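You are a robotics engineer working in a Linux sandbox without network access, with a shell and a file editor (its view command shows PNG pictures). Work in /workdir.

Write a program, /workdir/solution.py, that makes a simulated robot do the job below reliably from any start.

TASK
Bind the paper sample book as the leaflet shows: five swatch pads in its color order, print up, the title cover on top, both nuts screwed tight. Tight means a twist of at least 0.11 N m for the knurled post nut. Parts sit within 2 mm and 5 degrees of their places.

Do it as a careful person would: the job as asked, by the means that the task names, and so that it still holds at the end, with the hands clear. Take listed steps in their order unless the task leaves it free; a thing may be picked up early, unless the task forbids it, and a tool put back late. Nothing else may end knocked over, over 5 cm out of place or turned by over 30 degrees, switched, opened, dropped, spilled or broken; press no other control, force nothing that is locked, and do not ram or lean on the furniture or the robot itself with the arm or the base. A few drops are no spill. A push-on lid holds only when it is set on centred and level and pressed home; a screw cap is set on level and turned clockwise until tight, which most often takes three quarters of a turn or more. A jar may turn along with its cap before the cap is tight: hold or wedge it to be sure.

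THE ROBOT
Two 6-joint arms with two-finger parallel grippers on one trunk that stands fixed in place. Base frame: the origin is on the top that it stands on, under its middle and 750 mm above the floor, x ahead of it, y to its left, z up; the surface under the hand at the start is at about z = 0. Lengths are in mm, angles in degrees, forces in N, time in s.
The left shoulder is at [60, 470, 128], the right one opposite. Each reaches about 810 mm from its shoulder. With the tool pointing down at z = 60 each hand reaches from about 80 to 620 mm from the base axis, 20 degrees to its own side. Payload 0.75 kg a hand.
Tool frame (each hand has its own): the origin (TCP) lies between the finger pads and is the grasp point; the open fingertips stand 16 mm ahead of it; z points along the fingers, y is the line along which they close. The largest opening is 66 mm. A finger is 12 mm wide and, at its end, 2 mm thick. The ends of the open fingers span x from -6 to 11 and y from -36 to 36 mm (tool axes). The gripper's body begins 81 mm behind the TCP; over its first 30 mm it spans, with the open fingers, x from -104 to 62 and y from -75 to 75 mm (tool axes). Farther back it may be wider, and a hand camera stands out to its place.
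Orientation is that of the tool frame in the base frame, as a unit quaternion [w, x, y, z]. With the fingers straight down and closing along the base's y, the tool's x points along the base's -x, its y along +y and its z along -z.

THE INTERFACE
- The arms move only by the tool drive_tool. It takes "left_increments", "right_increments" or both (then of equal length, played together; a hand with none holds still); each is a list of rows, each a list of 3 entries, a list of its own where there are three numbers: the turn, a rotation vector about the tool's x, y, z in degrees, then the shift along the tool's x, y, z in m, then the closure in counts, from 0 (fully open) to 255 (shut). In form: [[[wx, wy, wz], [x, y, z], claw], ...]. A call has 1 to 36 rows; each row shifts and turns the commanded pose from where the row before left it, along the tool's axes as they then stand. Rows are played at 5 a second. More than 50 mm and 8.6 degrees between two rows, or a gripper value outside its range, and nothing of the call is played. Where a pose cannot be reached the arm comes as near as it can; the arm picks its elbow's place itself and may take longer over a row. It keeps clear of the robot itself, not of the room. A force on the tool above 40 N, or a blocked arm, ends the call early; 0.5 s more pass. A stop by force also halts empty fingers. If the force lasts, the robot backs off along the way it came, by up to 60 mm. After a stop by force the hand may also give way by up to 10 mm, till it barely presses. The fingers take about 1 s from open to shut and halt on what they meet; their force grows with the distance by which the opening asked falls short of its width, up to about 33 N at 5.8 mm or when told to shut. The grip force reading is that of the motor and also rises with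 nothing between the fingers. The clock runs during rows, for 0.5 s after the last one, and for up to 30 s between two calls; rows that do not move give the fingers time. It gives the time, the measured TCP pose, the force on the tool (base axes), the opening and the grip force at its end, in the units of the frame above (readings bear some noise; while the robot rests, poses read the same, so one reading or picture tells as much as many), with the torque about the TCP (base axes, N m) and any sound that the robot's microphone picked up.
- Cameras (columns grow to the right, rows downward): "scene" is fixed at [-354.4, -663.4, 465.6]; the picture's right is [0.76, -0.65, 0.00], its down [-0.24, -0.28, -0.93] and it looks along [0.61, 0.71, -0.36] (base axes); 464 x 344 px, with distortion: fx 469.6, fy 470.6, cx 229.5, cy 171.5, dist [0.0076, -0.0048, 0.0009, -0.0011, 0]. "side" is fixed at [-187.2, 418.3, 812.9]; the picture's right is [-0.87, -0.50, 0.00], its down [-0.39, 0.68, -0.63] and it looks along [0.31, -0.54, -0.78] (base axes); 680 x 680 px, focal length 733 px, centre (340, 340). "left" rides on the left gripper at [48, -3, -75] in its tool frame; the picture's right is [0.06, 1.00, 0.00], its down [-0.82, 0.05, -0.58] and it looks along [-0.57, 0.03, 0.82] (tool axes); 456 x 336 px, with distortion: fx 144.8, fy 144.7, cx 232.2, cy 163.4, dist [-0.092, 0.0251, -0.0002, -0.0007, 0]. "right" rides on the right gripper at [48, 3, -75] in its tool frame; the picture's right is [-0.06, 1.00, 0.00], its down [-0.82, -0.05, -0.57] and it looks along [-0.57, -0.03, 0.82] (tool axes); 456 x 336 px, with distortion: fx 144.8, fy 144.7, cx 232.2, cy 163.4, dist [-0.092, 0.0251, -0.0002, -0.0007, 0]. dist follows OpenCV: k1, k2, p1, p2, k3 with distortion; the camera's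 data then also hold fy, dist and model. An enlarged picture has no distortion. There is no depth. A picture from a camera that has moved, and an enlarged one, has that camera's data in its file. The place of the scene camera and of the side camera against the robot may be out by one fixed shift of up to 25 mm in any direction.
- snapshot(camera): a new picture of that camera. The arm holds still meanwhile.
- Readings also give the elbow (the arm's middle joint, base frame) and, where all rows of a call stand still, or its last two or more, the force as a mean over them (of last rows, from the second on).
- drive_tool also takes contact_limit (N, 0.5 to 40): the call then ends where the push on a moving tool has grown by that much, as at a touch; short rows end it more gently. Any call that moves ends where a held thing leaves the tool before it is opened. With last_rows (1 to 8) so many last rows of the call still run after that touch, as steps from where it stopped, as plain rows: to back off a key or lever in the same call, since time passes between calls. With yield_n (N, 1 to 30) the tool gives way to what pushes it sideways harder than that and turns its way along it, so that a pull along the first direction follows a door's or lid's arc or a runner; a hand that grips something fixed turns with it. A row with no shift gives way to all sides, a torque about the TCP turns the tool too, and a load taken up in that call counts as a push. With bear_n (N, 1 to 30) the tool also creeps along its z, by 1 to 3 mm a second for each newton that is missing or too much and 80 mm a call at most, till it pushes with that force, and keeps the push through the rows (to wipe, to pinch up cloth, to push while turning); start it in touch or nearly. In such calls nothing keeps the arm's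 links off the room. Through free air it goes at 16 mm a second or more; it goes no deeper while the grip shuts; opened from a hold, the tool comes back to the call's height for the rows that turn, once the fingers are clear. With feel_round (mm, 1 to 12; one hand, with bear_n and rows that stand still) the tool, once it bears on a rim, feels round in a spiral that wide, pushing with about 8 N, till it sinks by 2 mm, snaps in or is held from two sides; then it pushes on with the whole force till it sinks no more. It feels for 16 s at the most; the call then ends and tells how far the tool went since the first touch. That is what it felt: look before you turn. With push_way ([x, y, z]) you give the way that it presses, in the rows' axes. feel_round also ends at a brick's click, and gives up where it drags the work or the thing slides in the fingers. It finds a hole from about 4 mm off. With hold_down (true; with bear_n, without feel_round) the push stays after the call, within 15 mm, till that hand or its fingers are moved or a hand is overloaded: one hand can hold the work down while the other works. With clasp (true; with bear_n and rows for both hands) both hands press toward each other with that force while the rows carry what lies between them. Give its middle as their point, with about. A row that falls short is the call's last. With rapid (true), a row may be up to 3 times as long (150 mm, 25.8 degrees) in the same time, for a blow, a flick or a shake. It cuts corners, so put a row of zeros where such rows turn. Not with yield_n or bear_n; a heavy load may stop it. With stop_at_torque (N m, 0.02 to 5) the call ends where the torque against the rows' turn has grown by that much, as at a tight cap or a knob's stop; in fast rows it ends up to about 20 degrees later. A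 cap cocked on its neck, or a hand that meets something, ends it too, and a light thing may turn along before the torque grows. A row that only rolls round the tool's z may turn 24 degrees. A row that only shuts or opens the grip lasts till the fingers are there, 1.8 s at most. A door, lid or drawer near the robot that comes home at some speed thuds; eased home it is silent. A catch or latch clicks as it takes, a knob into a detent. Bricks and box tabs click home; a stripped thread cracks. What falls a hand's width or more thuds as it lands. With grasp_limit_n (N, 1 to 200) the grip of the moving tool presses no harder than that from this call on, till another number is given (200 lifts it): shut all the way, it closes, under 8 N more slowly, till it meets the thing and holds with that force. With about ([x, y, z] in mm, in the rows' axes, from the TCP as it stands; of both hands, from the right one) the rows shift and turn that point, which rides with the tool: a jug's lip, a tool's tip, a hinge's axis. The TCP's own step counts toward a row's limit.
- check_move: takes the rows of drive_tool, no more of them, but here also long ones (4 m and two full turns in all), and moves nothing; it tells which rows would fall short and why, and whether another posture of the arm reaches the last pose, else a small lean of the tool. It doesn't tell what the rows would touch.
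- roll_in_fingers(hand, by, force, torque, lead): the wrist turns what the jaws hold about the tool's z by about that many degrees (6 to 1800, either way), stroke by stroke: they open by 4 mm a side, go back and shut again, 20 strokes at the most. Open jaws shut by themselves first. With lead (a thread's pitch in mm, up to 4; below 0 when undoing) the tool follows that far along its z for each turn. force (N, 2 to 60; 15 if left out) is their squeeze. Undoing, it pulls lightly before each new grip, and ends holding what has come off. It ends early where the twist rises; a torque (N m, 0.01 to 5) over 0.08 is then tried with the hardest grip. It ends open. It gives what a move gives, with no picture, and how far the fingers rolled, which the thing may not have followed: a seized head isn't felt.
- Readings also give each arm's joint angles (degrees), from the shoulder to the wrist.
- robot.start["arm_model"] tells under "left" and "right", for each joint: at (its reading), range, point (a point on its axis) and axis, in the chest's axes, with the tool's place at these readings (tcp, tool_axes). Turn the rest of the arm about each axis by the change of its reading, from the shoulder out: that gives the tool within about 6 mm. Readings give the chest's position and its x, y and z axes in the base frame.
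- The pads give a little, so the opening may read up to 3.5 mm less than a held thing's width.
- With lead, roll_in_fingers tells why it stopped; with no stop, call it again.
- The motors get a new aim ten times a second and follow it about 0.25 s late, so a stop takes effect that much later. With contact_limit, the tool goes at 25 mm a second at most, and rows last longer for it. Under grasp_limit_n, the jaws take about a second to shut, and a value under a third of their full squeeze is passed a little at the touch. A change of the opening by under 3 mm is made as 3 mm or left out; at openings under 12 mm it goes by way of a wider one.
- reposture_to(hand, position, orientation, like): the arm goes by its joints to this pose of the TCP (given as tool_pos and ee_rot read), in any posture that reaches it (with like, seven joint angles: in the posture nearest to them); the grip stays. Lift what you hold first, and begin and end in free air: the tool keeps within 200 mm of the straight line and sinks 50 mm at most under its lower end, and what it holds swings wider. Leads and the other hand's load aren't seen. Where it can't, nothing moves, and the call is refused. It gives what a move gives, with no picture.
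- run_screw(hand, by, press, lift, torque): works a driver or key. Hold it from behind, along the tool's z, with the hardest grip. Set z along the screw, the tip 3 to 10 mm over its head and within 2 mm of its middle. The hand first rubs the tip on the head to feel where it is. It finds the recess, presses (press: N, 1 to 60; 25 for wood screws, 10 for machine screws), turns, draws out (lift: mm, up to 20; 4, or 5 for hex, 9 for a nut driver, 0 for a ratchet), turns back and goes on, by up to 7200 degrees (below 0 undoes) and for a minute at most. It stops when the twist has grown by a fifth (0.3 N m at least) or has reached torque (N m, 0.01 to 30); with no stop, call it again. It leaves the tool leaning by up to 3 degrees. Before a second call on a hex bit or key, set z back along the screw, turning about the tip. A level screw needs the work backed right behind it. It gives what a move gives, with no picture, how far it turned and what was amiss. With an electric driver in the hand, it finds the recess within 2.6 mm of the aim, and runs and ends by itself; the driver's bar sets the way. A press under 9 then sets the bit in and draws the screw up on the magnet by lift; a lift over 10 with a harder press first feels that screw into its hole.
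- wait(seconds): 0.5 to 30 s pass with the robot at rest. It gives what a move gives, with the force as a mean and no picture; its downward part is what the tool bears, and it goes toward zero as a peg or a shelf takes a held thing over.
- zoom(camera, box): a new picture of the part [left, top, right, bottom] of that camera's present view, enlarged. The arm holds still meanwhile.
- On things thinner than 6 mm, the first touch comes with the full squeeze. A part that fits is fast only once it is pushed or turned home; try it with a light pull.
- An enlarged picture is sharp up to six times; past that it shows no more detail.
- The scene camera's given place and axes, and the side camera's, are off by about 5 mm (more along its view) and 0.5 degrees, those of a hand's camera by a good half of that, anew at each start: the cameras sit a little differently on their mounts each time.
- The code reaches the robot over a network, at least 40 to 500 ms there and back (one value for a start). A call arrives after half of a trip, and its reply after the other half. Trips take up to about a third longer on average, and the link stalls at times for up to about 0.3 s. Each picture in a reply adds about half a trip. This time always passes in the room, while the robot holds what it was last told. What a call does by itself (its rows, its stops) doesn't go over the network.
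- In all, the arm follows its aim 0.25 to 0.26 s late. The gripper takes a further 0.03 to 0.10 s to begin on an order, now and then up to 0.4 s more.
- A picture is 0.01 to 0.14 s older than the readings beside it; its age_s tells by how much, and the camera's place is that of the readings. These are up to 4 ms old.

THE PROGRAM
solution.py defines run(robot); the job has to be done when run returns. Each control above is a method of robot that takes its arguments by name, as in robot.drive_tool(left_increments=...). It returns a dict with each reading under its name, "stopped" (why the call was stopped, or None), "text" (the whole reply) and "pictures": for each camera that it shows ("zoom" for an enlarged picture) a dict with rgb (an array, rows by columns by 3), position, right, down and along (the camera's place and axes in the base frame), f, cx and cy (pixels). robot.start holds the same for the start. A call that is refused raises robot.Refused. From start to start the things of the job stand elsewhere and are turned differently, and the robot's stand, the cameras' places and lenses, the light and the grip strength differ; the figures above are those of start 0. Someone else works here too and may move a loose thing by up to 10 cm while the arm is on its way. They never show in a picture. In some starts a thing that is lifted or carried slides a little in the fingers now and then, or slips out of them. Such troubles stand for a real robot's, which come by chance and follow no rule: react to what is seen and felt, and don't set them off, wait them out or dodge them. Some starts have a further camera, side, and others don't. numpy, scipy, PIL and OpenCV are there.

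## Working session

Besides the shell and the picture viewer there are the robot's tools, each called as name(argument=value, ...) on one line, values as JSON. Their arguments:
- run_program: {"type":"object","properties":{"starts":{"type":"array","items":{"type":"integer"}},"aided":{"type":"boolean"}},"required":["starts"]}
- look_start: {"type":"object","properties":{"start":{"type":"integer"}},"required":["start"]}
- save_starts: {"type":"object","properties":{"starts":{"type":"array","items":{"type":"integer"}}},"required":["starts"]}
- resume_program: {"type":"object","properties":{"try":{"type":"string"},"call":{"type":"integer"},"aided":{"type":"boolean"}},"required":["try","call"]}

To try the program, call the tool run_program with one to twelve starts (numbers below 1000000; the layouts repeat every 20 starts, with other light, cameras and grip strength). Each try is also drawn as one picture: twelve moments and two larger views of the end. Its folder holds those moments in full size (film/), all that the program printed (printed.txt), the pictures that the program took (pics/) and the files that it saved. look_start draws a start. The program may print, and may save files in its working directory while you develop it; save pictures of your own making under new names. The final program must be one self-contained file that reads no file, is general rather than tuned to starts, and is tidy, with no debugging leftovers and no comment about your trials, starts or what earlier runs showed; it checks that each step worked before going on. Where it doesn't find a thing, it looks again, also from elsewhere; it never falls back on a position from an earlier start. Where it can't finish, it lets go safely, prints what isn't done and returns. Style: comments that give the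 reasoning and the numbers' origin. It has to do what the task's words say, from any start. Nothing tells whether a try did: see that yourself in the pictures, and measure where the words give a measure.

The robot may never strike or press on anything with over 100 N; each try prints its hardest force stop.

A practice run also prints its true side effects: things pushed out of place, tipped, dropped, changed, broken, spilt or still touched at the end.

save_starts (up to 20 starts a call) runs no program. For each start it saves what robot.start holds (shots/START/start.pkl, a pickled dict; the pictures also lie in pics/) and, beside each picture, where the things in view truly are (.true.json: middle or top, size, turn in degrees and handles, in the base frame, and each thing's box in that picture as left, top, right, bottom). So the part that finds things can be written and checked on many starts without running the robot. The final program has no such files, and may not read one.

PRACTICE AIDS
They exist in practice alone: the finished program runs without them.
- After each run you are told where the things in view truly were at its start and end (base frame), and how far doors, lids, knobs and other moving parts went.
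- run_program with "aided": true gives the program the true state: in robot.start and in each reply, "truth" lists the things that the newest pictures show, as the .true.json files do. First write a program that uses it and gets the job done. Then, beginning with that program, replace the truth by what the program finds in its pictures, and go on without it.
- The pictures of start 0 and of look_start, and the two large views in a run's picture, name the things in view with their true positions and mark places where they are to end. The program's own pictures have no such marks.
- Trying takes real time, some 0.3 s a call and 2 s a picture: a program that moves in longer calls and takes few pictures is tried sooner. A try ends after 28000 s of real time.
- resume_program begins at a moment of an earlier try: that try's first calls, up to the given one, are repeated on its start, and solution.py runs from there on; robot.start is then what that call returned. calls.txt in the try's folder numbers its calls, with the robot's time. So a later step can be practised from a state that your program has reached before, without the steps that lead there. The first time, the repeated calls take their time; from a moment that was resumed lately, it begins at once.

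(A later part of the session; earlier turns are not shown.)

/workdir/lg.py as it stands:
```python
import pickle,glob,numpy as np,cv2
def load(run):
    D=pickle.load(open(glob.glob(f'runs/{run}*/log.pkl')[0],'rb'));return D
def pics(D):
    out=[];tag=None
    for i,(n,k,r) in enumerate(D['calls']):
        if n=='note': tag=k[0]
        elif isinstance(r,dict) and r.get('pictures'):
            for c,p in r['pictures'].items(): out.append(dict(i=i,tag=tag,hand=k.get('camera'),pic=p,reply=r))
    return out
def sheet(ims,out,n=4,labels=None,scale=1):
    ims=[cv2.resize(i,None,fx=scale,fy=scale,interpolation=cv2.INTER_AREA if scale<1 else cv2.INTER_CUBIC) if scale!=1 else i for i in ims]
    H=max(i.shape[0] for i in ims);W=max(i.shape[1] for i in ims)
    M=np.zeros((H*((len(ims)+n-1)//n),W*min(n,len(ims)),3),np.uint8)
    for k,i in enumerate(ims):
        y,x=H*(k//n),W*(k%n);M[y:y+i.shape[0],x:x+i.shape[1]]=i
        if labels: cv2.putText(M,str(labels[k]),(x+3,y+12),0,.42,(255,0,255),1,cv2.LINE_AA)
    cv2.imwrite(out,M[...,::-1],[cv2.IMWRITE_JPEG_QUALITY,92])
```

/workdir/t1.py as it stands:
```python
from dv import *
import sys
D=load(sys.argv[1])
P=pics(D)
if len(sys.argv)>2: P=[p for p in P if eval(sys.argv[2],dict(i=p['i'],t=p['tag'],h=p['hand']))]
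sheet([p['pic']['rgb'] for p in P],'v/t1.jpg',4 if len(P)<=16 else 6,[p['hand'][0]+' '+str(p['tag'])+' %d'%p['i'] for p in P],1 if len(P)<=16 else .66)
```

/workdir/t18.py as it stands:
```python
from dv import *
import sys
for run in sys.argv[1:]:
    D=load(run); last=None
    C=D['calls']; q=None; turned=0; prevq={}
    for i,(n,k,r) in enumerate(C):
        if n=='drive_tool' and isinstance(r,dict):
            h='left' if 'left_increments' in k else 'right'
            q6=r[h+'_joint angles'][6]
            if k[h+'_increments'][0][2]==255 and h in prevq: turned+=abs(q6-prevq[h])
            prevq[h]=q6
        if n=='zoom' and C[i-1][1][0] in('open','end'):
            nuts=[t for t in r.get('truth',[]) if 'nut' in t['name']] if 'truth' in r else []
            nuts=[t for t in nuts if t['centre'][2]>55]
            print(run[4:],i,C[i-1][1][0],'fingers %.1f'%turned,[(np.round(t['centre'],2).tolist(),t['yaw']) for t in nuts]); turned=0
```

run_program(starts=[200,201,203,204,206,208,209,213,214,215,216,218], aided=true)

```text
start 200: the program ran to its end; ended at 1270 s after 683 calls; force stops 0; side effects: none; picture: runs/023_start200/film.png
truly, at the start (base frame, mm): purple swatch pad middle [322.0, 191.0, 24.0], turned -87.0 degrees; green swatch pad middle [152.0, 181.0, 24.0], turned -87.0 degrees; yellow swatch pad middle [178.0, -269.0, 24.0], turned -87.0 degrees; orange swatch pad middle [348.0, -259.0, 24.0], turned 93.0 degrees; red swatch pad middle [237.0, 186.0, 24.0], turned 93.0 degrees; title cover middle [335.0, -34.0, 21.0], turned -87.0 degrees; knurled post nut middle [69.0, -178.0, 7.0], turned 37.0 degrees; knurled post nut middle [112.0, -164.0, 7.0], turned -123.0 degrees; white swatch pad middle [263.0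, -264.0, 24.0], turned -87.0 degrees; sample book board middle [250.0, -39.0, 10.0], turned -87.0 degrees; back cover middle [225.0, -40.0, 38.0], turned -87.0 degrees; leaflet middle [530.0, -65.0, 133.0], turned -86.0 degrees
truly, at the end (base frame, mm): purple swatch pad middle [226.0, -39.0, 18.0], turned -87.0 degrees; green swatch pad middle [226.0, -39.0, 26.0], turned -87.0 degrees; yellow swatch pad middle [226.0, -39.0, 34.0], turned -87.0 degrees; orange swatch pad middle [226.0, -39.0, 42.0], turned -87.0 degrees; red swatch pad middle [226.0, -39.0, 50.0], turned -87.0 degrees; title cover middle [226.0, -39.0, 56.0], turned -87.0 degrees; knurled post nut middle [244.0, -87.0, 64.0], turned 137.0 degrees; knurled post nut middle [239.0, 9.0, 64.0], turned -27.0 degrees; white swatch pad middle [263.0, -264.0, 24.0], turned -87.0 degrees; back cover middle [226.0, -40.0, 38.0], turned -87.0 degrees; sample book board middle [250.0, -39.0, 10.0], turned -87.0 degrees; leaflet middle [530.0, -65.0, 133.0], turned -86.0 degrees; tied bouquet middle [513.0, 622.0, 221.0], turned -90.0 degrees
The leaflet's order, from the bottom up: purple, green, yellow, orange, red
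A mishap on the way to the book: the left arm was stopped: stopped in row 8 (left hand): the held thing left the tool; the commanded pose is now the measured one
A step has to be done again: the purple pad is not on the posts
A nut is screwed down with 0.15 N m.
A nut is screwed down with 0.15 N m.
The book is bound.

start 201: the program ran to its end; ended at 794 s after 466 calls; force stops 0; side effects: none; picture: runs/023_start201/film.png
truly, at the start (base frame, mm): purple swatch pad middle [372.0, 240.0, 24.0], turned -87.0 degrees; green swatch pad middle [202.0, 231.0, 24.0], turned -87.0 degrees; yellow swatch pad middle [228.0, -219.0, 24.0], turned -87.0 degrees; orange swatch pad middle [398.0, -209.0, 24.0], turned 93.0 degrees; red swatch pad middle [287.0, 236.0, 24.0], turned 93.0 degrees; title cover middle [385.0, 16.0, 21.0], turned -87.0 degrees; knurled post nut middle [138.0, 66.0, 7.0], turned 7.0 degrees; knurled post nut middle [187.0, 7.0, 19.0], turned 41.0 degrees; back cover middle [275.0, 10.0, 38.0], turned -87.0 degrees; sample book board middle [300.0, 11.0, 10.0], turned -87.0 degrees; white swatch pad middle [313.0, -214.0, 24.0], turned -87.0 degrees; leaflet middle [606.0, 36.0, 133.0], turned -79.0 degrees
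truly, at the end (base frame, mm): purple swatch pad middle [334.0, 1.0, 18.0], turned -161.0 degrees; green swatch pad middle [334.0, 1.0, 26.0], turned -161.0 degrees; yellow swatch pad middle [335.0, 1.0, 34.0], turned -161.0 degrees; orange swatch pad middle [334.0, 1.0, 42.0], turned -161.0 degrees; red swatch pad middle [335.0, 1.0, 50.0], turned -161.0 degrees; title cover middle [334.0, 1.0, 56.0], turned -161.0 degrees; knurled post nut middle [294.0, -30.0, 67.0], turned 161.0 degrees; knurled post nut middle [187.0, 7.0, 19.0], turned 41.0 degrees; white swatch pad middle [313.0, -214.0, 24.0], turned -87.0 degrees; sample book board middle [300.0, 11.0, 10.0], turned -87.0 degrees; back cover middle [334.0, 1.0, 38.0], turned -161.0 degrees; leaflet middle [606.0, 36.0, 133.0], turned -79.0 degrees
The leaflet's order, from the bottom up: purple, green, yellow, orange, red
A step has to be done again: the nut is not on the post
A step has to be done again: the top of the book does not look as it should
A step has to be done again: the top of the book does not look as it should
A step has to be done again: the top of the book does not look as it should
A step has to be done again: the top of the book does not look as it should
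A step has to be done again: the top of the book does not look as it should
A step has to be done again: the top of the book does not look as it should
A step has to be done again: the top of the book does not look as it should
Giving up: no success in 8 attempts
Not done: one nut, the other nut

start 203: the program ran to its end; ended at 1396 s after 740 calls; force stops 0; side effects: none; picture: runs/023_start203/film.png
truly, at the start (base frame, mm): purple swatch pad middle [322.0, 240.0, 24.0], turned -87.0 degrees; green swatch pad middle [152.0, 231.0, 24.0], turned -87.0 degrees; yellow swatch pad middle [178.0, -219.0, 24.0], turned -87.0 degrees; orange swatch pad middle [348.0, -209.0, 24.0], turned 93.0 degrees; red swatch pad middle [237.0, 236.0, 24.0], turned 93.0 degrees; title cover middle [335.0, 16.0, 21.0], turned -87.0 degrees; knurled post nut middle [137.0, 15.0, 19.0], turned 62.0 degrees; knurled post nut middle [99.0, -87.0, 7.0], turned 170.0 degrees; sample book board middle [250.0, 11.0, 10.0], turned -87.0 degrees; back cover middle [225.0, 10.0, 38.0], turned -87.0 degrees; leaflet middle [545.0, 53.0, 133.0], turned -81.0 degrees; white swatch pad middle [263.0, -214.0, 24.0], turned -87.0 degrees; tied bouquet middle [513.0, 672.0, 221.0], turned -90.0 degrees; glass jar middle [497.0, 665.0, 79.0], turned -90.0 degrees
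truly, at the end (base frame, mm): purple swatch pad middle [226.0, 10.0, 18.0], turned -87.0 degrees; green swatch pad middle [225.0, 10.0, 26.0], turned -88.0 degrees; yellow swatch pad middle [225.0, 10.0, 34.0], turned -88.0 degrees; orange swatch pad middle [225.0, 11.0, 42.0], turned -87.0 degrees; red swatch pad middle [225.0, 10.0, 50.0], turned -87.0 degrees; title cover middle [225.0, 10.0, 56.0], turned -88.0 degrees; knurled post nut middle [239.0, 59.0, 64.0], turned 156.0 degrees; knurled post nut middle [243.0, -37.0, 64.0], turned -92.0 degrees; white swatch pad middle [263.0, -214.0, 24.0], turned -87.0 degrees; back cover middle [225.0, 10.0, 38.0], turned -87.0 degrees; sample book board middle [250.0, 11.0, 10.0], turned -87.0 degrees; leaflet middle [545.0, 53.0, 133.0], turned -81.0 degrees
The leaflet's order, from the bottom up: purple, green, yellow, orange, red
A mishap on the way to the book: the holes of the orange pad missed the posts
A step has to be done again: the orange pad is not on the posts
A nut is screwed down with 0.16 N m.
A nut is screwed down with 0.17 N m.
The book is bound.

start 204: the program ran to its end; ended at 1319 s after 755 calls; force stops 0; side effects: none; picture: runs/023_start204/film.png
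truly, at the start (base frame, mm): purple swatch pad middle [372.0, 240.0, 24.0], turned -87.0 degrees; green swatch pad middle [202.0, 231.0, 24.0], turned -87.0 degrees; yellow swatch pad middle [228.0, -219.0, 24.0], turned -87.0 degrees; orange swatch pad middle [398.0, -209.0, 24.0], turned 93.0 degrees; red swatch pad middle [287.0, 236.0, 24.0], turned 93.0 degrees; title cover middle [385.0, 16.0, 21.0], turned -87.0 degrees; knurled post nut middle [159.0, -105.0, 7.0], turned -148.0 degrees; knurled post nut middle [186.0, -57.0, 19.0], turned -168.0 degrees; back cover middle [275.0, 10.0, 38.0], turned -87.0 degrees; sample book board middle [300.0, 11.0, 10.0], turned -87.0 degrees; white swatch pad middle [313.0, -214.0, 24.0], turned -87.0 degrees; leaflet middle [572.0, -8.0, 133.0], turned -88.0 degrees
truly, at the end (base frame, mm): purple swatch pad middle [285.0, 19.0, 21.0], turned -95.0 degrees; green swatch pad middle [285.0, 18.0, 29.0], turned -95.0 degrees; yellow swatch pad middle [285.0, 18.0, 37.0], turned -95.0 degrees; orange swatch pad middle [284.0, 19.0, 45.0], turned -96.0 degrees; red swatch pad middle [284.0, 18.0, 53.0], turned -95.0 degrees; title cover middle [284.0, 18.0, 58.0], turned -95.0 degrees; knurled post nut middle [295.0, -32.0, 66.0], turned -69.0 degrees; knurled post nut middle [304.0, 64.0, 68.0], turned -91.0 degrees; white swatch pad middle [313.0, -214.0, 24.0], turned -87.0 degrees; back cover middle [284.0, 18.0, 41.0], turned -95.0 degrees; sample book board middle [300.0, 11.0, 10.0], turned -87.0 degrees; leaflet middle [572.0, -8.0, 133.0], turned -88.0 degrees
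The leaflet's order, from the bottom up: purple, green, yellow, orange, red
A nut is screwed down with 0.21 N m.
A step has to be done again: the right arm cannot reach [286.  65. 120.]
A step has to be done again: the nut's bore missed the post
A step has to be done again: the nut has moved
A nut is screwed down with 0.16 N m.
The book is bound.

start 206: the program ran to its end; ended at 1503 s after 793 calls; force stops 0; side effects: none; picture: runs/023_start206/film.png
truly, at the start (base frame, mm): purple swatch pad middle [322.0, 190.0, 24.0], turned -87.0 degrees; green swatch pad middle [152.0, 181.0, 24.0], turned -87.0 degrees; yellow swatch pad middle [178.0, -269.0, 24.0], turned -87.0 degrees; orange swatch pad middle [348.0, -259.0, 24.0], turned 93.0 degrees; red swatch pad middle [237.0, 186.0, 24.0], turned 93.0 degrees; title cover middle [335.0, -34.0, 21.0], turned -87.0 degrees; knurled post nut middle [109.0, -140.0, 9.0], turned -102.0 degrees; knurled post nut middle [103.0, -80.0, 7.0], turned -18.0 degrees; leaflet middle [538.0, 66.0, 133.0], turned -86.0 degrees; back cover middle [225.0, -40.0, 38.0], turned -87.0 degrees; sample book board middle [250.0, -39.0, 10.0], turned -87.0 degrees; white swatch pad middle [263.0, -264.0, 24.0], turned -87.0 degrees
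truly, at the end (base frame, mm): purple swatch pad middle [225.0, -41.0, 18.0], turned -87.0 degrees; green swatch pad middle [225.0, -41.0, 26.0], turned -87.0 degrees; yellow swatch pad middle [225.0, -41.0, 34.0], turned -88.0 degrees; orange swatch pad middle [225.0, -41.0, 42.0], turned -88.0 degrees; red swatch pad middle [225.0, -41.0, 50.0], turned -88.0 degrees; title cover middle [225.0, -41.0, 56.0], turned -87.0 degrees; knurled post nut middle [239.0, 8.0, 64.0], turned -109.0 degrees; knurled post nut middle [243.0, -88.0, 64.0], turned 81.0 degrees; white swatch pad middle [263.0, -264.0, 24.0], turned -87.0 degrees; back cover middle [225.0, -41.0, 38.0], turned -87.0 degrees; sample book board middle [250.0, -39.0, 10.0], turned -87.0 degrees; leaflet middle [538.0, 66.0, 133.0], turned -86.0 degrees; tied bouquet middle [513.0, 622.0, 221.0], turned -90.0 degrees; glass jar middle [497.0, 615.0, 79.0], turned -90.0 degrees
The leaflet's order, from the bottom up: purple, green, yellow, orange, red
A mishap on the way to the book: the right arm was stopped: stopped in row 3 (right hand): the held thing left the tool; the commanded pose is now the measured one
A step has to be done again: the yellow pad is not on the posts
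A step has to be done again: the nut is not in the fingers
A nut is screwed down with 0.16 N m.
A nut is screwed down with 0.18 N m.
The book is bound.

start 208: the program ran to its end; ended at 1461 s after 819 calls; force stops 0; side effects: none; picture: runs/023_start208/film.png
truly, at the start (base frame, mm): purple swatch pad middle [372.0, 240.0, 24.0], turned -87.0 degrees; green swatch pad middle [202.0, 231.0, 24.0], turned -87.0 degrees; yellow swatch pad middle [228.0, -219.0, 24.0], turned -87.0 degrees; orange swatch pad middle [398.0, -209.0, 24.0], turned 93.0 degrees; red swatch pad middle [287.0, 236.0, 24.0], turned 93.0 degrees; title cover middle [385.0, 16.0, 21.0], turned -87.0 degrees; knurled post nut middle [135.0, -31.0, 7.0], turned -180.0 degrees; knurled post nut middle [110.0, -98.0, 7.0], turned -148.0 degrees; back cover middle [275.0, 10.0, 38.0], turned -87.0 degrees; sample book board middle [300.0, 11.0, 10.0], turned -87.0 degrees; white swatch pad middle [313.0, -214.0, 24.0], turned -87.0 degrees; leaflet middle [595.0, -52.0, 133.0], turned -85.0 degrees
truly, at the end (base frame, mm): purple swatch pad middle [275.0, 32.0, 21.0], turned -81.0 degrees; green swatch pad middle [274.0, 31.0, 29.0], turned -81.0 degrees; yellow swatch pad middle [275.0, 31.0, 37.0], turned -81.0 degrees; orange swatch pad middle [275.0, 30.0, 45.0], turned -81.0 degrees; red swatch pad middle [275.0, 30.0, 53.0], turned -81.0 degrees; title cover middle [275.0, 30.0, 58.0], turned -81.0 degrees; knurled post nut middle [283.0, 80.0, 73.0], turned -105.0 degrees; knurled post nut middle [299.0, -15.0, 65.0], turned -54.0 degrees; white swatch pad middle [313.0, -213.0, 24.0], turned -87.0 degrees; back cover middle [275.0, 31.0,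 41.0], turned -81.0 degrees; sample book board middle [300.0, 12.0, 10.0], turned -87.0 degrees; leaflet middle [595.0, -52.0, 133.0], turned -85.0 degrees
The leaflet's order, from the bottom up: purple, green, yellow, orange, red
A nut is screwed down with 0.16 N m.
A step has to be done again: the right arm cannot reach [286.  62. 118.]
A step has to be done again: the right arm was stopped: stopped in row 8 (right hand): the held thing left the tool; the commanded pose is now the measured one
A step has to be done again: the nut has moved
A step has to be done again: the nut has moved
A step has to be done again: the nut has moved
A step has to be done again: the nut has moved
A step has to be done again: the nut has moved
A step has to be done again: the nut has moved
Giving up: no success in 8 attempts
Not done: the other nut

start 209: the program ran to its end; ended at 1449 s after 762 calls; force stops 0; side effects: none; picture: runs/023_start209/film.png
truly, at the start (base frame, mm): purple swatch pad middle [372.0, 240.0, 24.0], turned -87.0 degrees; green swatch pad middle [202.0, 231.0, 24.0], turned -87.0 degrees; yellow swatch pad middle [228.0, -219.0, 24.0], turned -87.0 degrees; orange swatch pad middle [398.0, -209.0, 24.0], turned 93.0 degrees; red swatch pad middle [287.0, 236.0, 24.0], turned 93.0 degrees; title cover middle [385.0, 16.0, 21.0], turned -87.0 degrees; knurled post nut middle [134.0, -82.0, 7.0], turned -8.0 degrees; knurled post nut middle [174.0, 1.0, 19.0], turned 177.0 degrees; back cover middle [275.0, 10.0, 38.0], turned -87.0 degrees; sample book board middle [300.0, 11.0, 10.0], turned -87.0 degrees; white swatch pad middle [313.0, -214.0, 24.0], turned -87.0 degrees; leaflet middle [565.0, 89.0, 133.0], turned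 -89.0 degrees
truly, at the end (base frame, mm): purple swatch pad middle [275.0, 9.0, 18.0], turned -87.0 degrees; green swatch pad middle [275.0, 9.0, 26.0], turned -88.0 degrees; yellow swatch pad middle [275.0, 9.0, 34.0], turned -87.0 degrees; orange swatch pad middle [275.0, 9.0, 42.0], turned -87.0 degrees; red swatch pad middle [275.0, 9.0, 50.0], turned -87.0 degrees; title cover middle [275.0, 9.0, 56.0], turned -87.0 degrees; knurled post nut middle [293.0, -38.0, 64.0], turned 84.0 degrees; knurled post nut middle [289.0, 58.0, 64.0], turned 96.0 degrees; white swatch pad middle [313.0, -214.0, 24.0], turned -87.0 degrees; back cover middle [275.0, 9.0, 38.0], turned -87.0 degrees; sample book board middle [300.0, 11.0, 10.0], turned -87.0 degrees; leaflet middle [565.0, 89.0, 133.0], turned -89.0 degrees
The leaflet's order, from the bottom up: purple, green, yellow, orange, red
A nut is screwed down with 0.16 N m.
A nut is screwed down with 0.13 N m.
The book is bound.

start 213: the program ran to its end; ended at 366 s after 223 calls; force stops 0; side effects: none; picture: runs/023_start213/film.png
truly, at the start (base frame, mm): purple swatch pad middle [372.0, 190.0, 24.0], turned -87.0 degrees; green swatch pad middle [202.0, 181.0, 24.0], turned -87.0 degrees; yellow swatch pad middle [228.0, -269.0, 24.0], turned -87.0 degrees; orange swatch pad middle [398.0, -259.0, 24.0], turned 93.0 degrees; red swatch pad middle [287.0, 186.0, 24.0], turned 93.0 degrees; title cover middle [385.0, -34.0, 21.0], turned -87.0 degrees; knurled post nut middle [178.0, -42.0, 19.0], turned -49.0 degrees; knurled post nut middle [110.0, -163.0, 7.0], turned 77.0 degrees; back cover middle [275.0, -40.0, 38.0], turned -87.0 degrees; sample book board middle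 [300.0, -39.0, 10.0], turned -87.0 degrees; white swatch pad middle [313.0, -264.0, 24.0], turned -87.0 degrees; leaflet middle [577.0, -6.0, 133.0], turned -89.0 degrees
truly, at the end (base frame, mm): purple swatch pad middle [276.0, -41.0, 19.0], turned -87.0 degrees; green swatch pad middle [277.0, -40.0, 47.0], turned -87.0 degrees; yellow swatch pad middle [228.0, -269.0, 24.0], turned -87.0 degrees; orange swatch pad middle [398.0, -259.0, 24.0], turned 93.0 degrees; red swatch pad middle [287.0, 186.0, 24.0], turned 93.0 degrees; title cover middle [385.0, -34.0, 21.0], turned -87.0 degrees; knurled post nut middle [178.0, -42.0, 19.0], turned -49.0 degrees; knurled post nut middle [110.0, -163.0, 7.0], turned 77.0 degrees; white swatch pad middle [313.0, -264.0, 24.0], turned -87.0 degrees; back cover middle [276.0, -40.0, 38.0], turned -87.0 degrees; sample book board middle [300.0, -39.0, 10.0], turned -87.0 degrees; leaflet middle [577.0, -6.0, 133.0], turned -89.0 degrees; tied bouquet middle [563.0, 622.0, 221.0], turned -90.0 degrees
The leaflet's order, from the bottom up: purple, green, yellow, orange, red
A mishap on the way to the book: the left arm was stopped: stopped in row 8 (left hand): the held thing left the tool; the commanded pose is now the measured one
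A step has to be done again: the green pad is not on the posts
A step has to be done again: the green pad is not where it was seen
A step has to be done again: the green pad is not where it was seen
A step has to be done again: the green pad is not where it was seen
A step has to be done again: the green pad is not where it was seen
A step has to be done again: the green pad is not where it was seen
A step has to be done again: the green pad is not where it was seen
A step has to be done again: the green pad is not where it was seen
Giving up: no success in 8 attempts
Not done: the green pad, the yellow pad, the orange pad, the red pad, the title cover, one nut, the other nut

start 214: the program ran to its end; ended at 1468 s after 745 calls; force stops 0; side effects: none; picture: runs/023_start214/film.png
truly, at the start (base frame, mm): purple swatch pad middle [372.0, 240.0, 24.0], turned -87.0 degrees; green swatch pad middle [202.0, 231.0, 24.0], turned -87.0 degrees; yellow swatch pad middle [228.0, -219.0, 24.0], turned -87.0 degrees; orange swatch pad middle [398.0, -209.0, 24.0], turned 93.0 degrees; red swatch pad middle [287.0, 236.0, 24.0], turned 93.0 degrees; title cover middle [385.0, 16.0, 21.0], turned -87.0 degrees; knurled post nut middle [148.0, -96.0, 7.0], turned -20.0 degrees; knurled post nut middle [189.0, -100.0, 19.0], turned -2.0 degrees; back cover middle [275.0, 10.0, 38.0], turned -87.0 degrees; sample book board middle [300.0, 11.0, 10.0], turned -87.0 degrees; white swatch pad middle [313.0, -214.0, 24.0], turned -87.0 degrees; leaflet middle [582.0, 42.0, 133.0], turned -90.0 degrees
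truly, at the end (base frame, mm): purple swatch pad middle [276.0, 12.0, 18.0], turned -87.0 degrees; green swatch pad middle [276.0, 12.0, 26.0], turned -87.0 degrees; yellow swatch pad middle [277.0, 12.0, 34.0], turned -87.0 degrees; orange swatch pad middle [276.0, 12.0, 42.0], turned -87.0 degrees; red swatch pad middle [276.0, 12.0, 50.0], turned -87.0 degrees; title cover middle [276.0, 12.0, 56.0], turned -87.0 degrees; knurled post nut middle [290.0, 60.0, 64.0], turned -112.0 degrees; knurled post nut middle [295.0, -36.0, 64.0], turned 64.0 degrees; white swatch pad middle [313.0, -213.0, 24.0], turned -87.0 degrees; back cover middle [276.0, 11.0, 38.0], turned -87.0 degrees; sample book board middle [300.0, 12.0, 10.0], turned -87.0 degrees; leaflet middle [582.0, 42.0, 133.0], turned -90.0 degrees
The leaflet's order, from the bottom up: purple, green, yellow, orange, red
A nut is screwed down with 0.15 N m.
A step has to be done again: the nut is not in the fingers
A nut is screwed down with 0.17 N m.
The book is bound.

start 215: the program ran to its end; ended at 945 s after 630 calls; force stops 0; side effects: none; picture: runs/023_start215/film.png
truly, at the start (base frame, mm): purple swatch pad middle [322.0, 190.0, 24.0], turned -87.0 degrees; green swatch pad middle [152.0, 181.0, 24.0], turned -87.0 degrees; yellow swatch pad middle [178.0, -269.0, 24.0], turned -87.0 degrees; orange swatch pad middle [348.0, -259.0, 24.0], turned 93.0 degrees; red swatch pad middle [237.0, 186.0, 24.0], turned 93.0 degrees; title cover middle [335.0, -34.0, 21.0], turned -87.0 degrees; knurled post nut middle [108.0, -162.0, 7.0], turned 45.0 degrees; knurled post nut middle [89.0, -40.0, 7.0], turned -19.0 degrees; white swatch pad middle [263.0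, -264.0, 24.0], turned -87.0 degrees; sample book board middle [250.0, -39.0, 10.0], turned -87.0 degrees; back cover middle [225.0, -40.0, 38.0], turned -87.0 degrees; leaflet middle [553.0, -56.0, 133.0], turned -96.0 degrees
truly, at the end (base frame, mm): purple swatch pad middle [225.0, -39.0, 19.0], turned -87.0 degrees; green swatch pad middle [225.0, -39.0, 27.0], turned -87.0 degrees; yellow swatch pad middle [225.0, -39.0, 35.0], turned -87.0 degrees; orange swatch pad middle [225.0, -39.0, 59.0], turned -87.0 degrees; red swatch pad middle [237.0, 186.0, 24.0], turned 93.0 degrees; title cover middle [335.0, -34.0, 21.0], turned -87.0 degrees; knurled post nut middle [108.0, -162.0, 7.0], turned 45.0 degrees; knurled post nut middle [89.0, -40.0, 7.0], turned -19.0 degrees; white swatch pad middle [263.0, -264.0, 24.0], turned -87.0 degrees; back cover middle [225.0, -40.0, 38.0], turned -87.0 degrees; sample book board middle [250.0, -39.0, 10.0], turned -87.0 degrees; leaflet middle [553.0, -56.0, 133.0], turned -96.0 degrees; tied bouquet middle [513.0, 622.0, 221.0], turned -90.0 degrees; glass jar middle [497.0, 615.0, 79.0], turned -90.0 degrees
The leaflet's order, from the bottom up: purple, green, yellow, orange, red
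A step has to be done again: the fingers missed the orange pad
A step has to be done again: the orange pad is not where it was seen
A step has to be done again: the orange pad is not where it was seen
A step has to be done again: the orange pad is not where it was seen
A step has to be done again: the orange pad is not where it was seen
A step has to be done again: the orange pad is not where it was seen
A step has to be done again: the orange pad is not where it was seen
A step has to be done again: the orange pad is not where it was seen
Giving up: no success in 8 attempts
Not done: the orange pad, the red pad, the title cover, one nut, the other nut

start 216: the program ran to its end; ended at 2528 s after 1408 calls; force stops 6, the hardest at 58 N; side effects: none; picture: runs/023_start216/film.png
truly, at the start (base frame, mm): purple swatch pad middle [322.0, 190.0, 24.0], turned -87.0 degrees; green swatch pad middle [152.0, 181.0, 24.0], turned -87.0 degrees; yellow swatch pad middle [178.0, -269.0, 24.0], turned -87.0 degrees; orange swatch pad middle [348.0, -259.0, 24.0], turned 93.0 degrees; red swatch pad middle [237.0, 186.0, 24.0], turned 93.0 degrees; title cover middle [335.0, -34.0, 21.0], turned -87.0 degrees; knurled post nut middle [86.0, -61.0, 7.0], turned -136.0 degrees; knurled post nut middle [112.0, -157.0, 9.0], turned 100.0 degrees; leaflet middle [532.0, 89.0, 133.0], turned -87.0 degrees; white swatch pad middle [263.0, -264.0, 24.0], turned -87.0 degrees; sample book board middle [250.0, -39.0, 10.0], turned -87.0 degrees; back cover middle [225.0, -40.0, 38.0], turned -87.0 degrees; tied bouquet middle [513.0, 622.0, 221.0], turned -90.0 degrees
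truly, at the end (base frame, mm): purple swatch pad middle [225.0, -41.0, 18.0], turned -87.0 degrees; green swatch pad middle [226.0, -40.0, 26.0], turned -87.0 degrees; yellow swatch pad middle [226.0, -40.0, 34.0], turned -87.0 degrees; orange swatch pad middle [226.0, -40.0, 42.0], turned -87.0 degrees; red swatch pad middle [226.0, -40.0, 50.0], turned -87.0 degrees; title cover middle [226.0, -41.0, 56.0], turned -88.0 degrees; knurled post nut middle [244.0, -88.0, 64.0], turned -13.0 degrees; knurled post nut middle [239.0, 8.0, 64.0], turned 108.0 degrees; white swatch pad middle [263.0, -263.0, 24.0], turned -87.0 degrees; back cover middle [225.0, -41.0, 38.0], turned -87.0 degrees; sample book board middle [250.0, -39.0, 10.0], turned -87.0 degrees; leaflet middle [532.0, 89.0, 133.0], turned -87.0 degrees; tied bouquet middle [513.0, 622.0, 221.0], turned -90.0 degrees
The leaflet's order, from the bottom up: purple, green, yellow, orange, red
A step has to be done again: the right arm was stopped: stopped in row 2 (right hand): the force on the tool passed its limit at 53 N (the readings are from after the stop); the commanded pose is now the measured one
A step has to be done again: the right arm was stopped: stopped in row 1 (right hand): the force on the tool passed its limit at 40 N (the readings are from after the stop); the commanded pose is now the measured one
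A nut is screwed down with 0.21 N m.
A step has to be done again: the right arm was stopped: stopped in row 2 (right hand): the force on the tool passed its limit at 58 N (the readings are from after the stop); the commanded pose is now the measured one
A step has to be done again: the right arm was stopped: stopped in row 2 (right hand): the force on the tool passed its limit at 48 N (the readings are from after the stop); the commanded pose is now the measured one
A step has to be done again: the right arm was stopped: stopped in row 2 (right hand): the force on the tool passed its limit at 48 N (the readings are from after the stop); the commanded pose is now the measured one
A step has to be done again: the right arm was stopped: stopped in row 2 (right hand): the force on the tool passed its limit at 43 N (the readings are from after the stop); the commanded pose is now the measured one
A nut is screwed down with 0.16 N m.
The book is bound.

start 218: the program ran to its end; ended at 1275 s after 681 calls; force stops 0; side effects: none; picture: runs/023_start218/film.png
truly, at the start (base frame, mm): purple swatch pad middle [322.0, 190.0, 24.0], turned -87.0 degrees; green swatch pad middle [152.0, 181.0, 24.0], turned -87.0 degrees; yellow swatch pad middle [178.0, -269.0, 24.0], turned -87.0 degrees; orange swatch pad middle [348.0, -259.0, 24.0], turned 93.0 degrees; red swatch pad middle [237.0, 186.0, 24.0], turned 93.0 degrees; title cover middle [335.0, -34.0, 21.0], turned -87.0 degrees; knurled post nut middle [148.0, -156.0, 19.0], turned 141.0 degrees; knurled post nut middle [85.0, -65.0, 7.0], turned 96.0 degrees; white swatch pad middle [263.0, -264.0, 24.0], turned -87.0 degrees; sample book board middle [250.0, -39.0, 10.0], turned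 -87.0 degrees; back cover middle [225.0, -40.0, 38.0], turned -87.0 degrees; leaflet middle [542.0, -71.0, 133.0], turned -85.0 degrees
truly, at the end (base frame, mm): purple swatch pad middle [225.0, -40.0, 18.0], turned -87.0 degrees; green swatch pad middle [226.0, -40.0, 26.0], turned -87.0 degrees; yellow swatch pad middle [225.0, -39.0, 34.0], turned -87.0 degrees; orange swatch pad middle [225.0, -40.0, 42.0], turned -87.0 degrees; red swatch pad middle [225.0, -39.0, 50.0], turned -87.0 degrees; title cover middle [225.0, -40.0, 56.0], turned -87.0 degrees; knurled post nut middle [244.0, -87.0, 64.0], turned -124.0 degrees; knurled post nut middle [239.0, 9.0, 64.0], turned -176.0 degrees; white swatch pad middle [263.0, -264.0, 24.0], turned -87.0 degrees; back cover middle [225.0, -40.0, 38.0], turned -87.0 degrees; sample book board middle [250.0, -39.0, 10.0], turned -87.0 degrees; leaflet middle [542.0, -71.0, 133.0], turned -85.0 degrees; tied bouquet middle [513.0, 622.0, 221.0], turned -90.0 degrees; glass jar middle [497.0, 615.0, 79.0], turned -90.0 degrees
The leaflet's order, from the bottom up: purple, green, yellow, orange, red
A nut is screwed down with 0.17 N m.
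A nut is screwed down with 0.17 N m.
The book is bound.
```

```bash
cd /workdir && cat > tr.sh <<'E'
#!/bin/bash
# tr.sh RUN FROM TO [extra grep -v patterns]
awk -v a=$2 -v b=$3 '$1>=a && $1<=b' runs/$1/trace.txt | grep -v -E "${4:-NOTHING}" | cut -c1-170
E
chmod +x tr.sh; for s in 201 204 208 213 215 216 203 206 214 200; do echo "$s: $(grep -E 'TROUBLE| post \[' runs/023_start$s/trace.txt | awk '{printf "%s%s ", $1, ($2=="post"?"P":"")}')"; done; ./tr.sh 023_start201 440 570 | tail -62 | head -52
```

```text
201: 467P 570 576 580 584 588 592 596 600 
204: 363P 564P 595 731 770 
208: 520P 763P 794 882 908 935 960 985 1010 1042 
213: 134 146 164 183 202 221 240 259 278 
215: 381 450 511 579 639 701 771 836 
216: 498P 550 674 978P 1035 1103 1171 1239 
203: 312 327 516P 709P 
206: 201 208 450P 602 816P 
214: 457P 671P 728 
200: 42 48 475P 668P 
 445     hover 8 0.46 -0.72
 449     held 0.91 [ 0.12  0.04 -0.05  0.32 -0.03 -0.01] 53.0
 449   sunk [7.9  7.25] [-0.8   0.66 -7.26 -1.12  0.39 -0.01]
 450     step 3.43 [ 0.43  0.39  1.93 -0.52 -0.09  0.14] [ 0.6 -1.3 -0.9]
 453     held 0.91 [-0.08  0.02 -0.05  0.08  0.2   0.06] 53.0
 458   seat 0.91 [-0.1   0.04  0.17 -0.1  -0.    0.11] [-0.04  0.08  0.03]
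 458   top 0.91
 460     tip 0.77 [-1  0]
 462     tip 0.81 [-3  0]
 462   book [ 0.05 -0.25 -0.01  0.    0.    0.1 ] [-0.13 -0.44]
 467 post [48. 16.  0.] 594.0
 471   top 0.91
 473     track 0.08
 475     tip 0.77 [-2  1]
 480   spot [133.09  66.23  13.  ] 1
 482     nutfit 0.81
 482     bore 0.0 1.1
 482   nut [135.4   66.9    7.47] [0.01 0.01 1.  ] left
 489     hover 2 1.35 -0.66
 492     nutfit 0.82
 492   near [1.14 0.2  0.19]
 494     hover 1 1.02 -1.07
 496   grip 16.7 32.8
 501     track 0.95
 501     heldnut [ 0.44  0.6  10.1 ] 0.69 16.7
 503     hover 1 0.73 -0.27
 506     tip 0.56 [-1 -2]
 510     hover 2 0.45 0.33
 515     track 0.99
 515     heldnut [0.42 0.61 9.76] 1.28 16.7
 515   on post 2.53 [ 0.02 -0.17 -2.53] [ 1.9 -4.7 -0.5]
 522     track 0.88
 522   nut at [293.66 -35.35  69.43] depth 3.84 in tool [ 2.39  0.62 11.65]
 530     hover 7 0.43 0.62
 532   roll -179.69 M 0.05 15.8 33.0 
 537     track 0.89
 537   nut at [294.51 -35.6   69.05] depth 4.22 in tool [-0.03  0.52  6.95]
 542     hover 4 0.16 1.13
 544   roll -179.35 M 0.03 15.8 32.6 
 549     track 0.94
 549   nut at [292.38 -34.05  71.94] depth 1.31 in tool [4.66 0.44 9.12]
 554     hover 4 0.95 1.03
 556   roll -179.47 M 0.09 15.8 33.5 
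 561     track 0.93
 561   nut at [289.1  -35.11  68.31] depth 4.96 in tool [ 2.2  -2.49  8.98]
 563     hover 1 0.35 -0.66
 565   roll -179.9 M 0.02 15.8 33.2 
 570     track 0.07
 570 TROUBLE the nut is not on the post
```

```bash
cd /workdir && python3 t18.py 023_start201 | cut -c1-120; python3 - <<'E'
import sys; sys.path.insert(0,'/workdir')
from lg import *
D=load('023_start201')
for i,(n,k,r) in enumerate(D['calls']):
    if 510<=i<=570 and n!='note':
        if n=='zoom': print(i,'zoom',D['calls'][i-1][1][0],[(t['name'][:5],t['centre'],t['yaw'],t['tilt']) for t in r['truth'] if t['name'][:4] in('back','titl')])
        elif n=='drive_tool': print(i,len(k['left_increments']),k['left_increments'][0][2],r['left_tool_pos'],r['left_wrist_force'],r['left_gripper_width'])
E
python3 t1.py 023_start201 "500<i<580 and t in('open','heldnut','top')"
```

```text
start201 521 open fingers 625.6 [([294.0, -37.0, 69.0], 158.0)]
start201 536 open fingers 179.8 [([295.0, -37.0, 68.0], -19.0)]
start201 548 open fingers 179.4 [([293.0, -36.0, 71.0], 162.0)]
start201 560 open fingers 179.6 [([289.0, -37.0, 68.0], -18.0)]
start201 569 open fingers 179.9 [([294.0, -30.0, 67.0], 161.0)]
510 2 255 [295.1, -36.6, 83.4] [-2.7, 5.9, 1.0] 16.7
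511 12 255 [294.3, -37.0, 80.5] [3.2, -6.1, -1.7] 16.7
514 zoom heldnut [('title', [276.0, 9.0, 56.0], -87.0, 1), ('back ', [276.0, 9.0, 39.0], -87.0, 0)]
515 16 255 [294.4, -36.8, 79.0] [6.1, -13.2, 2.8] 16.7
516 1 255 [294.4, -36.8, 79.0] [4.8, -9.4, 3.5] 16.7
517 3 124 [294.9, -36.7, 78.9] [0.3, -1.8, -0.6] 33.8
518 21 124 [294.9, -37.4, 81.1] [0.4, -0.7, 0.0] 33.8
521 zoom open [('title', [276.0, 10.0, 56.0], -87.0, 0), ('back ', [276.0, 10.0, 38.0], -87.0, 0)]
522 9 124 [292.9, -37.1, 75.8] [5.2, -10.1, 1.4] 33.8
523 9 124 [295.1, -34.5, 79.9] [-1.5, 2.4, -1.4] 33.8
524 9 124 [294.6, -36.6, 81.7] [4.8, -9.8, 2.2] 33.8
525 9 124 [295.6, -35.9, 82.6] [-3.9, 10.6, -2.9] 33.8
526 9 124 [294.1, -35.5, 80.1] [-5.1, 9.6, -3.1] 33.8
527 9 124 [292.8, -35.0, 77.6] [-2.7, 4.7, -2.3] 33.8
528 9 124 [294.6, -36.1, 78.2] [-3.7, 7.5, -2.8] 33.8
530 3 255 [294.4, -36.3, 78.2] [-2.0, 6.6, 0.7] 15.8
531 23 255 [294.4, -36.3, 81.4] [-1.6, 3.1, -2.0] 15.8
532 3 124 [294.6, -37.2, 80.9] [3.0, -8.4, 2.9] 33.8
533 23 124 [294.1, -35.9, 76.0] [-1.7, 4.7, -2.0] 33.8
536 zoom open [('title', [276.0, 10.0, 56.0], -87.0, 0), ('back ', [276.0, 10.0, 38.0], -87.0, 0)]
537 9 124 [293.9, -36.4, 73.9] [6.7, -13.4, 4.6] 33.8
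538 9 124 [295.7, -35.0, 79.3] [-4.4, 8.6, -2.8] 33.8
539 9 124 [295.8, -35.9, 82.0] [-0.1, 1.0, -0.1] 33.8
540 9 124 [295.1, -36.0, 78.7] [-4.1, 7.1, -2.3] 33.8
542 3 255 [295.2, -36.7, 78.5] [6.4, -12.9, 5.8] 15.8
543 23 255 [294.9, -37.0, 83.4] [-6.9, 12.8, -5.6] 15.8
544 3 124 [294.8, -37.1, 83.4] [0.9, -2.3, 0.4] 33.8
545 23 124 [295.4, -37.5, 81.1] [0.9, -3.4, 0.4] 33.8
548 zoom open [('title', [313.0, 10.0, 58.0], -132.0, 4), ('back ', [315.0, 9.0, 40.0], -132.0, 4)]
549 9 124 [293.7, -34.4, 80.7] [0.8, -1.8, 0.2] 33.8
550 9 124 [292.5, -35.4, 77.0] [-3.5, 8.7, -3.3] 33.8
551 9 124 [292.8, -35.4, 78.8] [2.9, -6.3, 3.1] 33.8
552 9 124 [292.7, -35.2, 78.6] [3.1, -7.4, 1.5] 33.8
554 3 255 [292.9, -35.1, 78.6] [-0.3, 1.1, -0.2] 15.8
555 23 255 [290.4, -36.2, 78.8] [-2.7, 4.4, -4.1] 15.8
556 3 124 [290.3, -36.3, 77.3] [4.2, -8.9, 2.7] 33.8
557 23 124 [292.4, -34.9, 77.3] [4.5, -8.0, 1.4] 33.8
560 zoom open [('title', [317.0, 6.0, 56.0], -141.0, 0), ('back ', [317.0, 6.0, 38.0], -141.0, 0)]
561 9 124 [289.8, -35.1, 76.9] [-4.3, 9.5, -3.9] 33.8
563 3 255 [289.5, -36.4, 78.6] [-4.0, 7.6, -0.6] 15.8
564 23 255 [290.0, -35.7, 80.1] [-1.4, 2.3, -1.2] 15.8
565 3 124 [290.4, -35.5, 80.0] [-2.4, 6.5, -1.1] 33.8
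566 23 124 [290.4, -35.3, 74.6] [-3.0, 8.1, -3.4] 33.8
569 zoom open [('title', [334.0, 1.0, 56.0], -161.0, 0), ('back ', [334.0, 1.0, 38.0], -161.0, 0)]
570 6 124 [289.1, -33.2, 107.3] [-5.1, 11.2, -3.4] 33.8
```

View /workdir/v/t1.jpg

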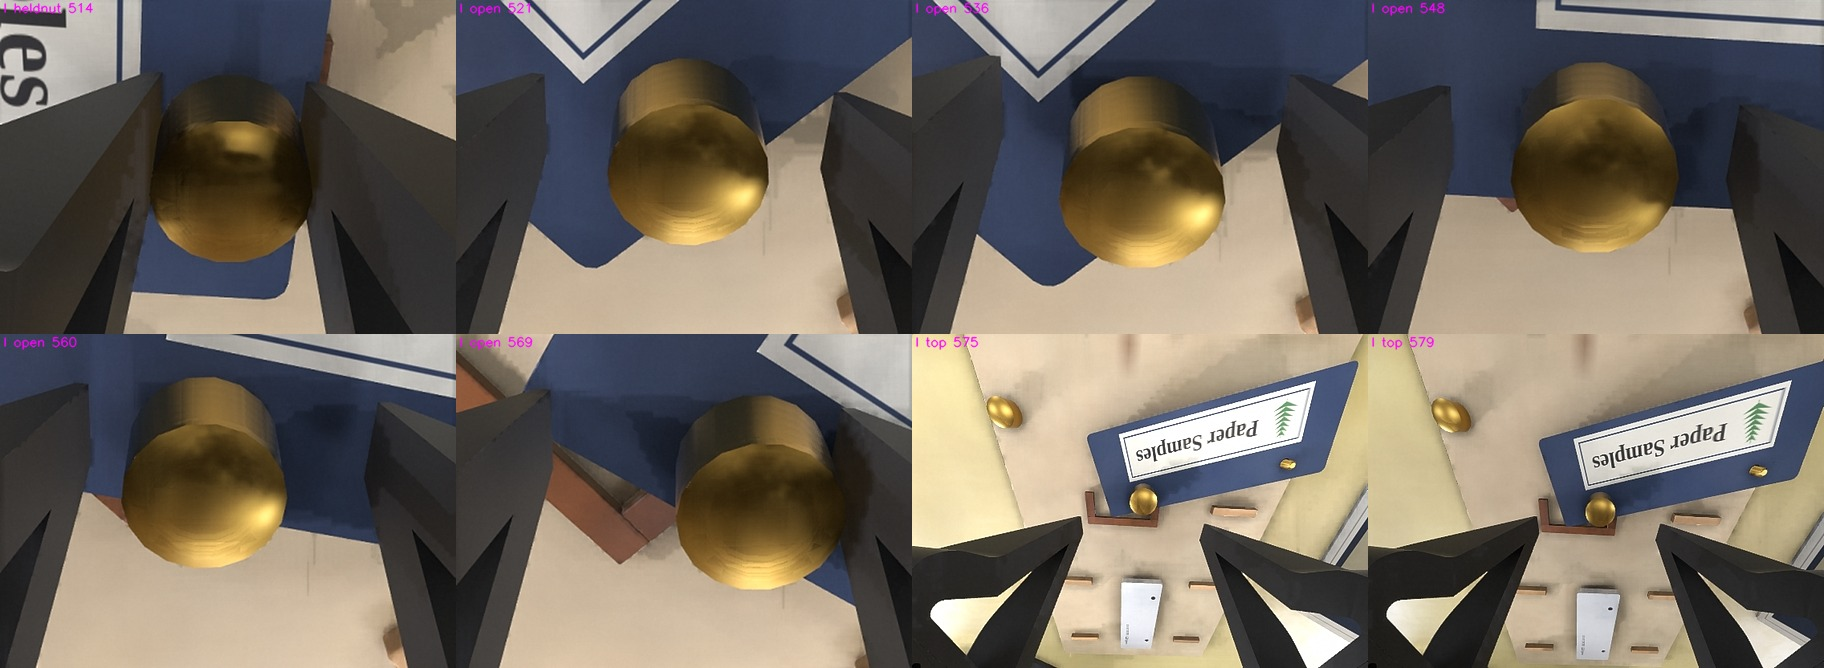

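```bash
cd /workdir && grep -n "roll_in_fingers\|bear_n" src/x*.py src_ctx3/* 2>/dev/null | cut -c1-220; cat > t20.py <<'E'
from lg import *
import sys
# truth of chosen things over time, printed when it changes
run,names,a,b=sys.argv[1],sys.argv[2].split(','),int(sys.argv[3]),int(sys.argv[4])
D=load(run);last={}
for i,(n,k,r) in enumerate(D['calls']):
    if n=='zoom' and a<=i<=b:
        for t in r.get('truth',[]):
            key=t['name']
            if any(key.startswith(x) for x in names):
                v=np.array(t['centre']+[t['yaw'],t['tilt']*2])
                if 'nut' in key: v[3]=0
                if not any(np.abs(v-u).max()<2.5 for u in last.get(key,[])[-(2 if 'nut' in key else 1):]):
                    print(i,D['calls'][i-1][1][0],key[:8],t['centre'],t['yaw'],t['tilt']); last.setdefault(key,[]).append(v)
E
echo 204; python3 t20.py 023_start204 back 360 1000; echo 208;  python3 t20.py 023_start208 back,knur 760 1100; for s in 200 203 206 209 214 216 218; do echo $s; python3 t20.py 023_start$s back 0 2000; done
```

```text
204
362 search back cov [276.0, 9.0, 38.0] -87.0 0
660 heldnut back cov [276.0, 11.0, 40.0] -87.0 2
705 heldnut back cov [279.0, 11.0, 41.0] -91.0 2
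903 open back cov [282.0, 16.0, 41.0] -93.0 2
208
760 end knurled  [135.0, -31.0, 7.0] -180.0 0
760 end knurled  [293.0, -36.0, 64.0] -61.0 0
760 end back cov [275.0, 12.0, 38.0] -87.0 0
807 top knurled  [138.0, -31.0, 7.0] 179.0 0
836 heldnut knurled  [286.0, 60.0, 100.0] -91.0 1
836 heldnut knurled  [293.0, -36.0, 64.0] -61.0 0
849 post knurled  [290.0, 62.0, 100.0] -92.0 3
861 heldnut knurled  [289.0, 60.0, 72.0] -103.0 1
861 heldnut knurled  [294.0, -36.0, 65.0] -60.0 1
865 heldnut knurled  [288.0, 59.0, 95.0] -108.0 13
865 heldnut knurled  [292.0, -33.0, 69.0] -60.0 13
865 heldnut back cov [274.0, 19.0, 55.0] -87.0 13
879 post knurled  [289.0, 61.0, 105.0] -111.0 18
879 post knurled  [298.0, -29.0, 71.0] -57.0 18
879 post back cov [278.0, 23.0, 61.0] -84.0 18
888 top knurled  [283.0, 80.0, 73.0] -105.0 2
888 top knurled  [299.0, -15.0, 65.0] -54.0 2
888 top back cov [275.0, 31.0, 41.0] -81.0 2
200
4 survey back cov [225.0, -40.0, 38.0] -87.0 0
203
4 survey back cov [225.0, 10.0, 38.0] -87.0 0
853 open back cov [224.0, 11.0, 40.0] -87.0 2
879 open back cov [224.0, 9.0, 38.0] -87.0 0
206
4 survey back cov [225.0, -40.0, 38.0] -87.0 0
209
4 survey back cov [275.0, 10.0, 38.0] -87.0 0
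214
4 survey back cov [275.0, 10.0, 38.0] -87.0 0
216
4 survey back cov [225.0, -40.0, 38.0] -87.0 0
218
4 survey back cov [225.0, -40.0, 38.0] -87.0 0
```

```bash
cd /workdir && ./tr.sh 023_start204 564 735 "track" | head -70; echo; ./tr.sh 023_start208 763 885 "track|hover" | head -40; ls src_ctx3; grep -l "roll_in_fingers" runs/*/calls.txt | head
```

```text
 564 post [-48.  16.   0.] 742.8
 568   top 1.0
 572     tip 0.64 [1 3]
 577   spot [184.22 -48.5   13.  ] 1
 579     nutfit 0.72
 579     bore 0.17 0.99
 579   nut [180.87 -49.29  23.16] [-0.01 -0.    1.  ] right
 588     hover 2 0.59 -0.55
 591     nutfit 0.75
 591   near [-0.4   0.18 -0.48]
 592     hover 0 0.83 -0.07
 594   grip 16.9 33.6
 595 TROUBLE the right arm cannot reach [286.  65. 120.]
 597     touch 10 10.0 [0.3 1.2 3.2]
 598     touch 6 5.9 [1.1 2.3 2.9]
 599     touch 2 1.0 [1.  1.5 3.4]
 600     touch -2 0.1 [ 0.5  1.7 12.9]
 601     touch -6 0.1 [-1.6 -1.4 19.1]
 609   top 1.0
 613     tip 0.65 [1 3]
 622   spot [184.68 -50.24  13.  ] 1
 624     nutfit 0.63
 624     bore 0.15 0.97
 624   nut [181.55 -50.03  22.71] [-0.01 -0.    1.  ] right
 630     hover 1 0.35 0.19
 633     nutfit 0.76
 633   near [0.03 0.41 0.17]
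 634     hover 0 0.84 0.02
 636   grip 16.4 33.0
 641     heldnut [ 0.61 -0.17  9.42] 0.74 16.4
 650     hover 8 0.86 2.25
 653     tip 0.66 [ 2 -6]
 656     hover 1 0.38 1.54
 661     heldnut [-0.35 -0.17  9.03] 3.27 15.7
 661   on post -3.36 [-2.03  0.29  3.36] [4.2 8.9 3.2]
 665     heldnut [-0.41 -0.18  9.23] 3.11 15.7
 669     hover 3 0.47 1.01
 672     tip 0.67 [ 0 11]
 682     hover 8 0.47 2.17
 687     heldnut [-0.34 -0.19  8.18] 1.73 15.7
 687   on post -2.9 [-0.46 -0.77  2.9 ] [ -6.3 -13.2   6.5]
 691     heldnut [-0.4  -0.2   8.33] 1.73 15.7
 693     hover 1 0.82 -0.83
 696     tip 0.73 [-11  -9]
 701     hover 3 0.52 1.75
 706     heldnut [-0.04 -0.19  7.77] 7.54 15.7
 706   on post -3.46 [-1.91 -0.12  3.46] [ -5.6 -14.2   5.6]
 710     heldnut [-0.09 -0.19  7.87] 8.09 15.7
 719     hover 7 0.42 -0.5
 722     tip 0.23 [-24 -13]
 725     hover 1 0.34 -0.64
 730     heldnut [-0.06 -0.17  7.76] 7.15 15.7
 730   on post -3.47 [-0.81  0.62  3.47] [-3.8 -9.7  7.8]
 731 TROUBLE the nut's bore missed the post
 734     touch 10 10.3 [0.8 0.9 2.7]
 735     touch 6 5.7 [0.7 0.5 2.5]

 763 post [-48.  16.   0.] 1134.3
 767   top 1.0
 771     tip 0.67 [5 3]
 776   spot [130.94 -28.25  13.  ] 1
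 778     nutfit 0.73
 778     bore 0.0 1.01
 778   nut [132.39 -27.92   9.68] [-0.01  0.    1.  ] right
 787     nutfit 0.72
 787   near [-0.69  0.34 -0.83]
 793   grip 17.2 20.8
 794 TROUBLE the right arm cannot reach [286.  62. 118.]
 796     touch 10 7.9 [-1.  -1.4  2.8]
 797     touch 6 4.6 [1.6 0.8 1.2]
 798     touch 2 1.1 [1.  1.3 1.9]
 799     touch -2 0.0 [ 0.7 -0.5 11.3]
 800     touch -6 -0.7 [ 0.2 -1.  14. ]
 808   top 1.0
 812     tip 0.66 [5 3]
 817   spot [134.25 -27.32  13.  ] 1
 819     nutfit 0.65
 819     bore 0.0 1.02
 819   nut [135.44 -26.93   9.24] [-0.09 -0.01  1.  ] right
 828     nutfit 0.7
 828   near [-1.13 -0.35 -0.24]
 832   grip 17.1 21.1
 837     heldnut [0.08 0.18 9.6 ] 1.32 17.1
 850     tip 0.68 [ 1 -2]
 862     heldnut [-1.11  0.34  9.01] 2.17 16.1
 862   on post 0.96 [ 0.16  0.37 -0.96] [-0.4 -3.  -3. ]
 866     heldnut [-3.63  0.24 12.21] 2.84 15.9
 880     tip 0.04 [ 5 24]
 882 TROUBLE the right arm was stopped: stopped in row 8 (right hand): the held thing left the tool; the commanded pose is now the measured one
a_geom.py
b_arm.py
c_see.py
d_hand.py
dev.py
e_book.py
x1.py
x2.py
x3.py
x4.py
x5.py
x6.py
x7.py
x8.py
runs/017_start5/calls.txt
runs/017_start6/calls.txt
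```

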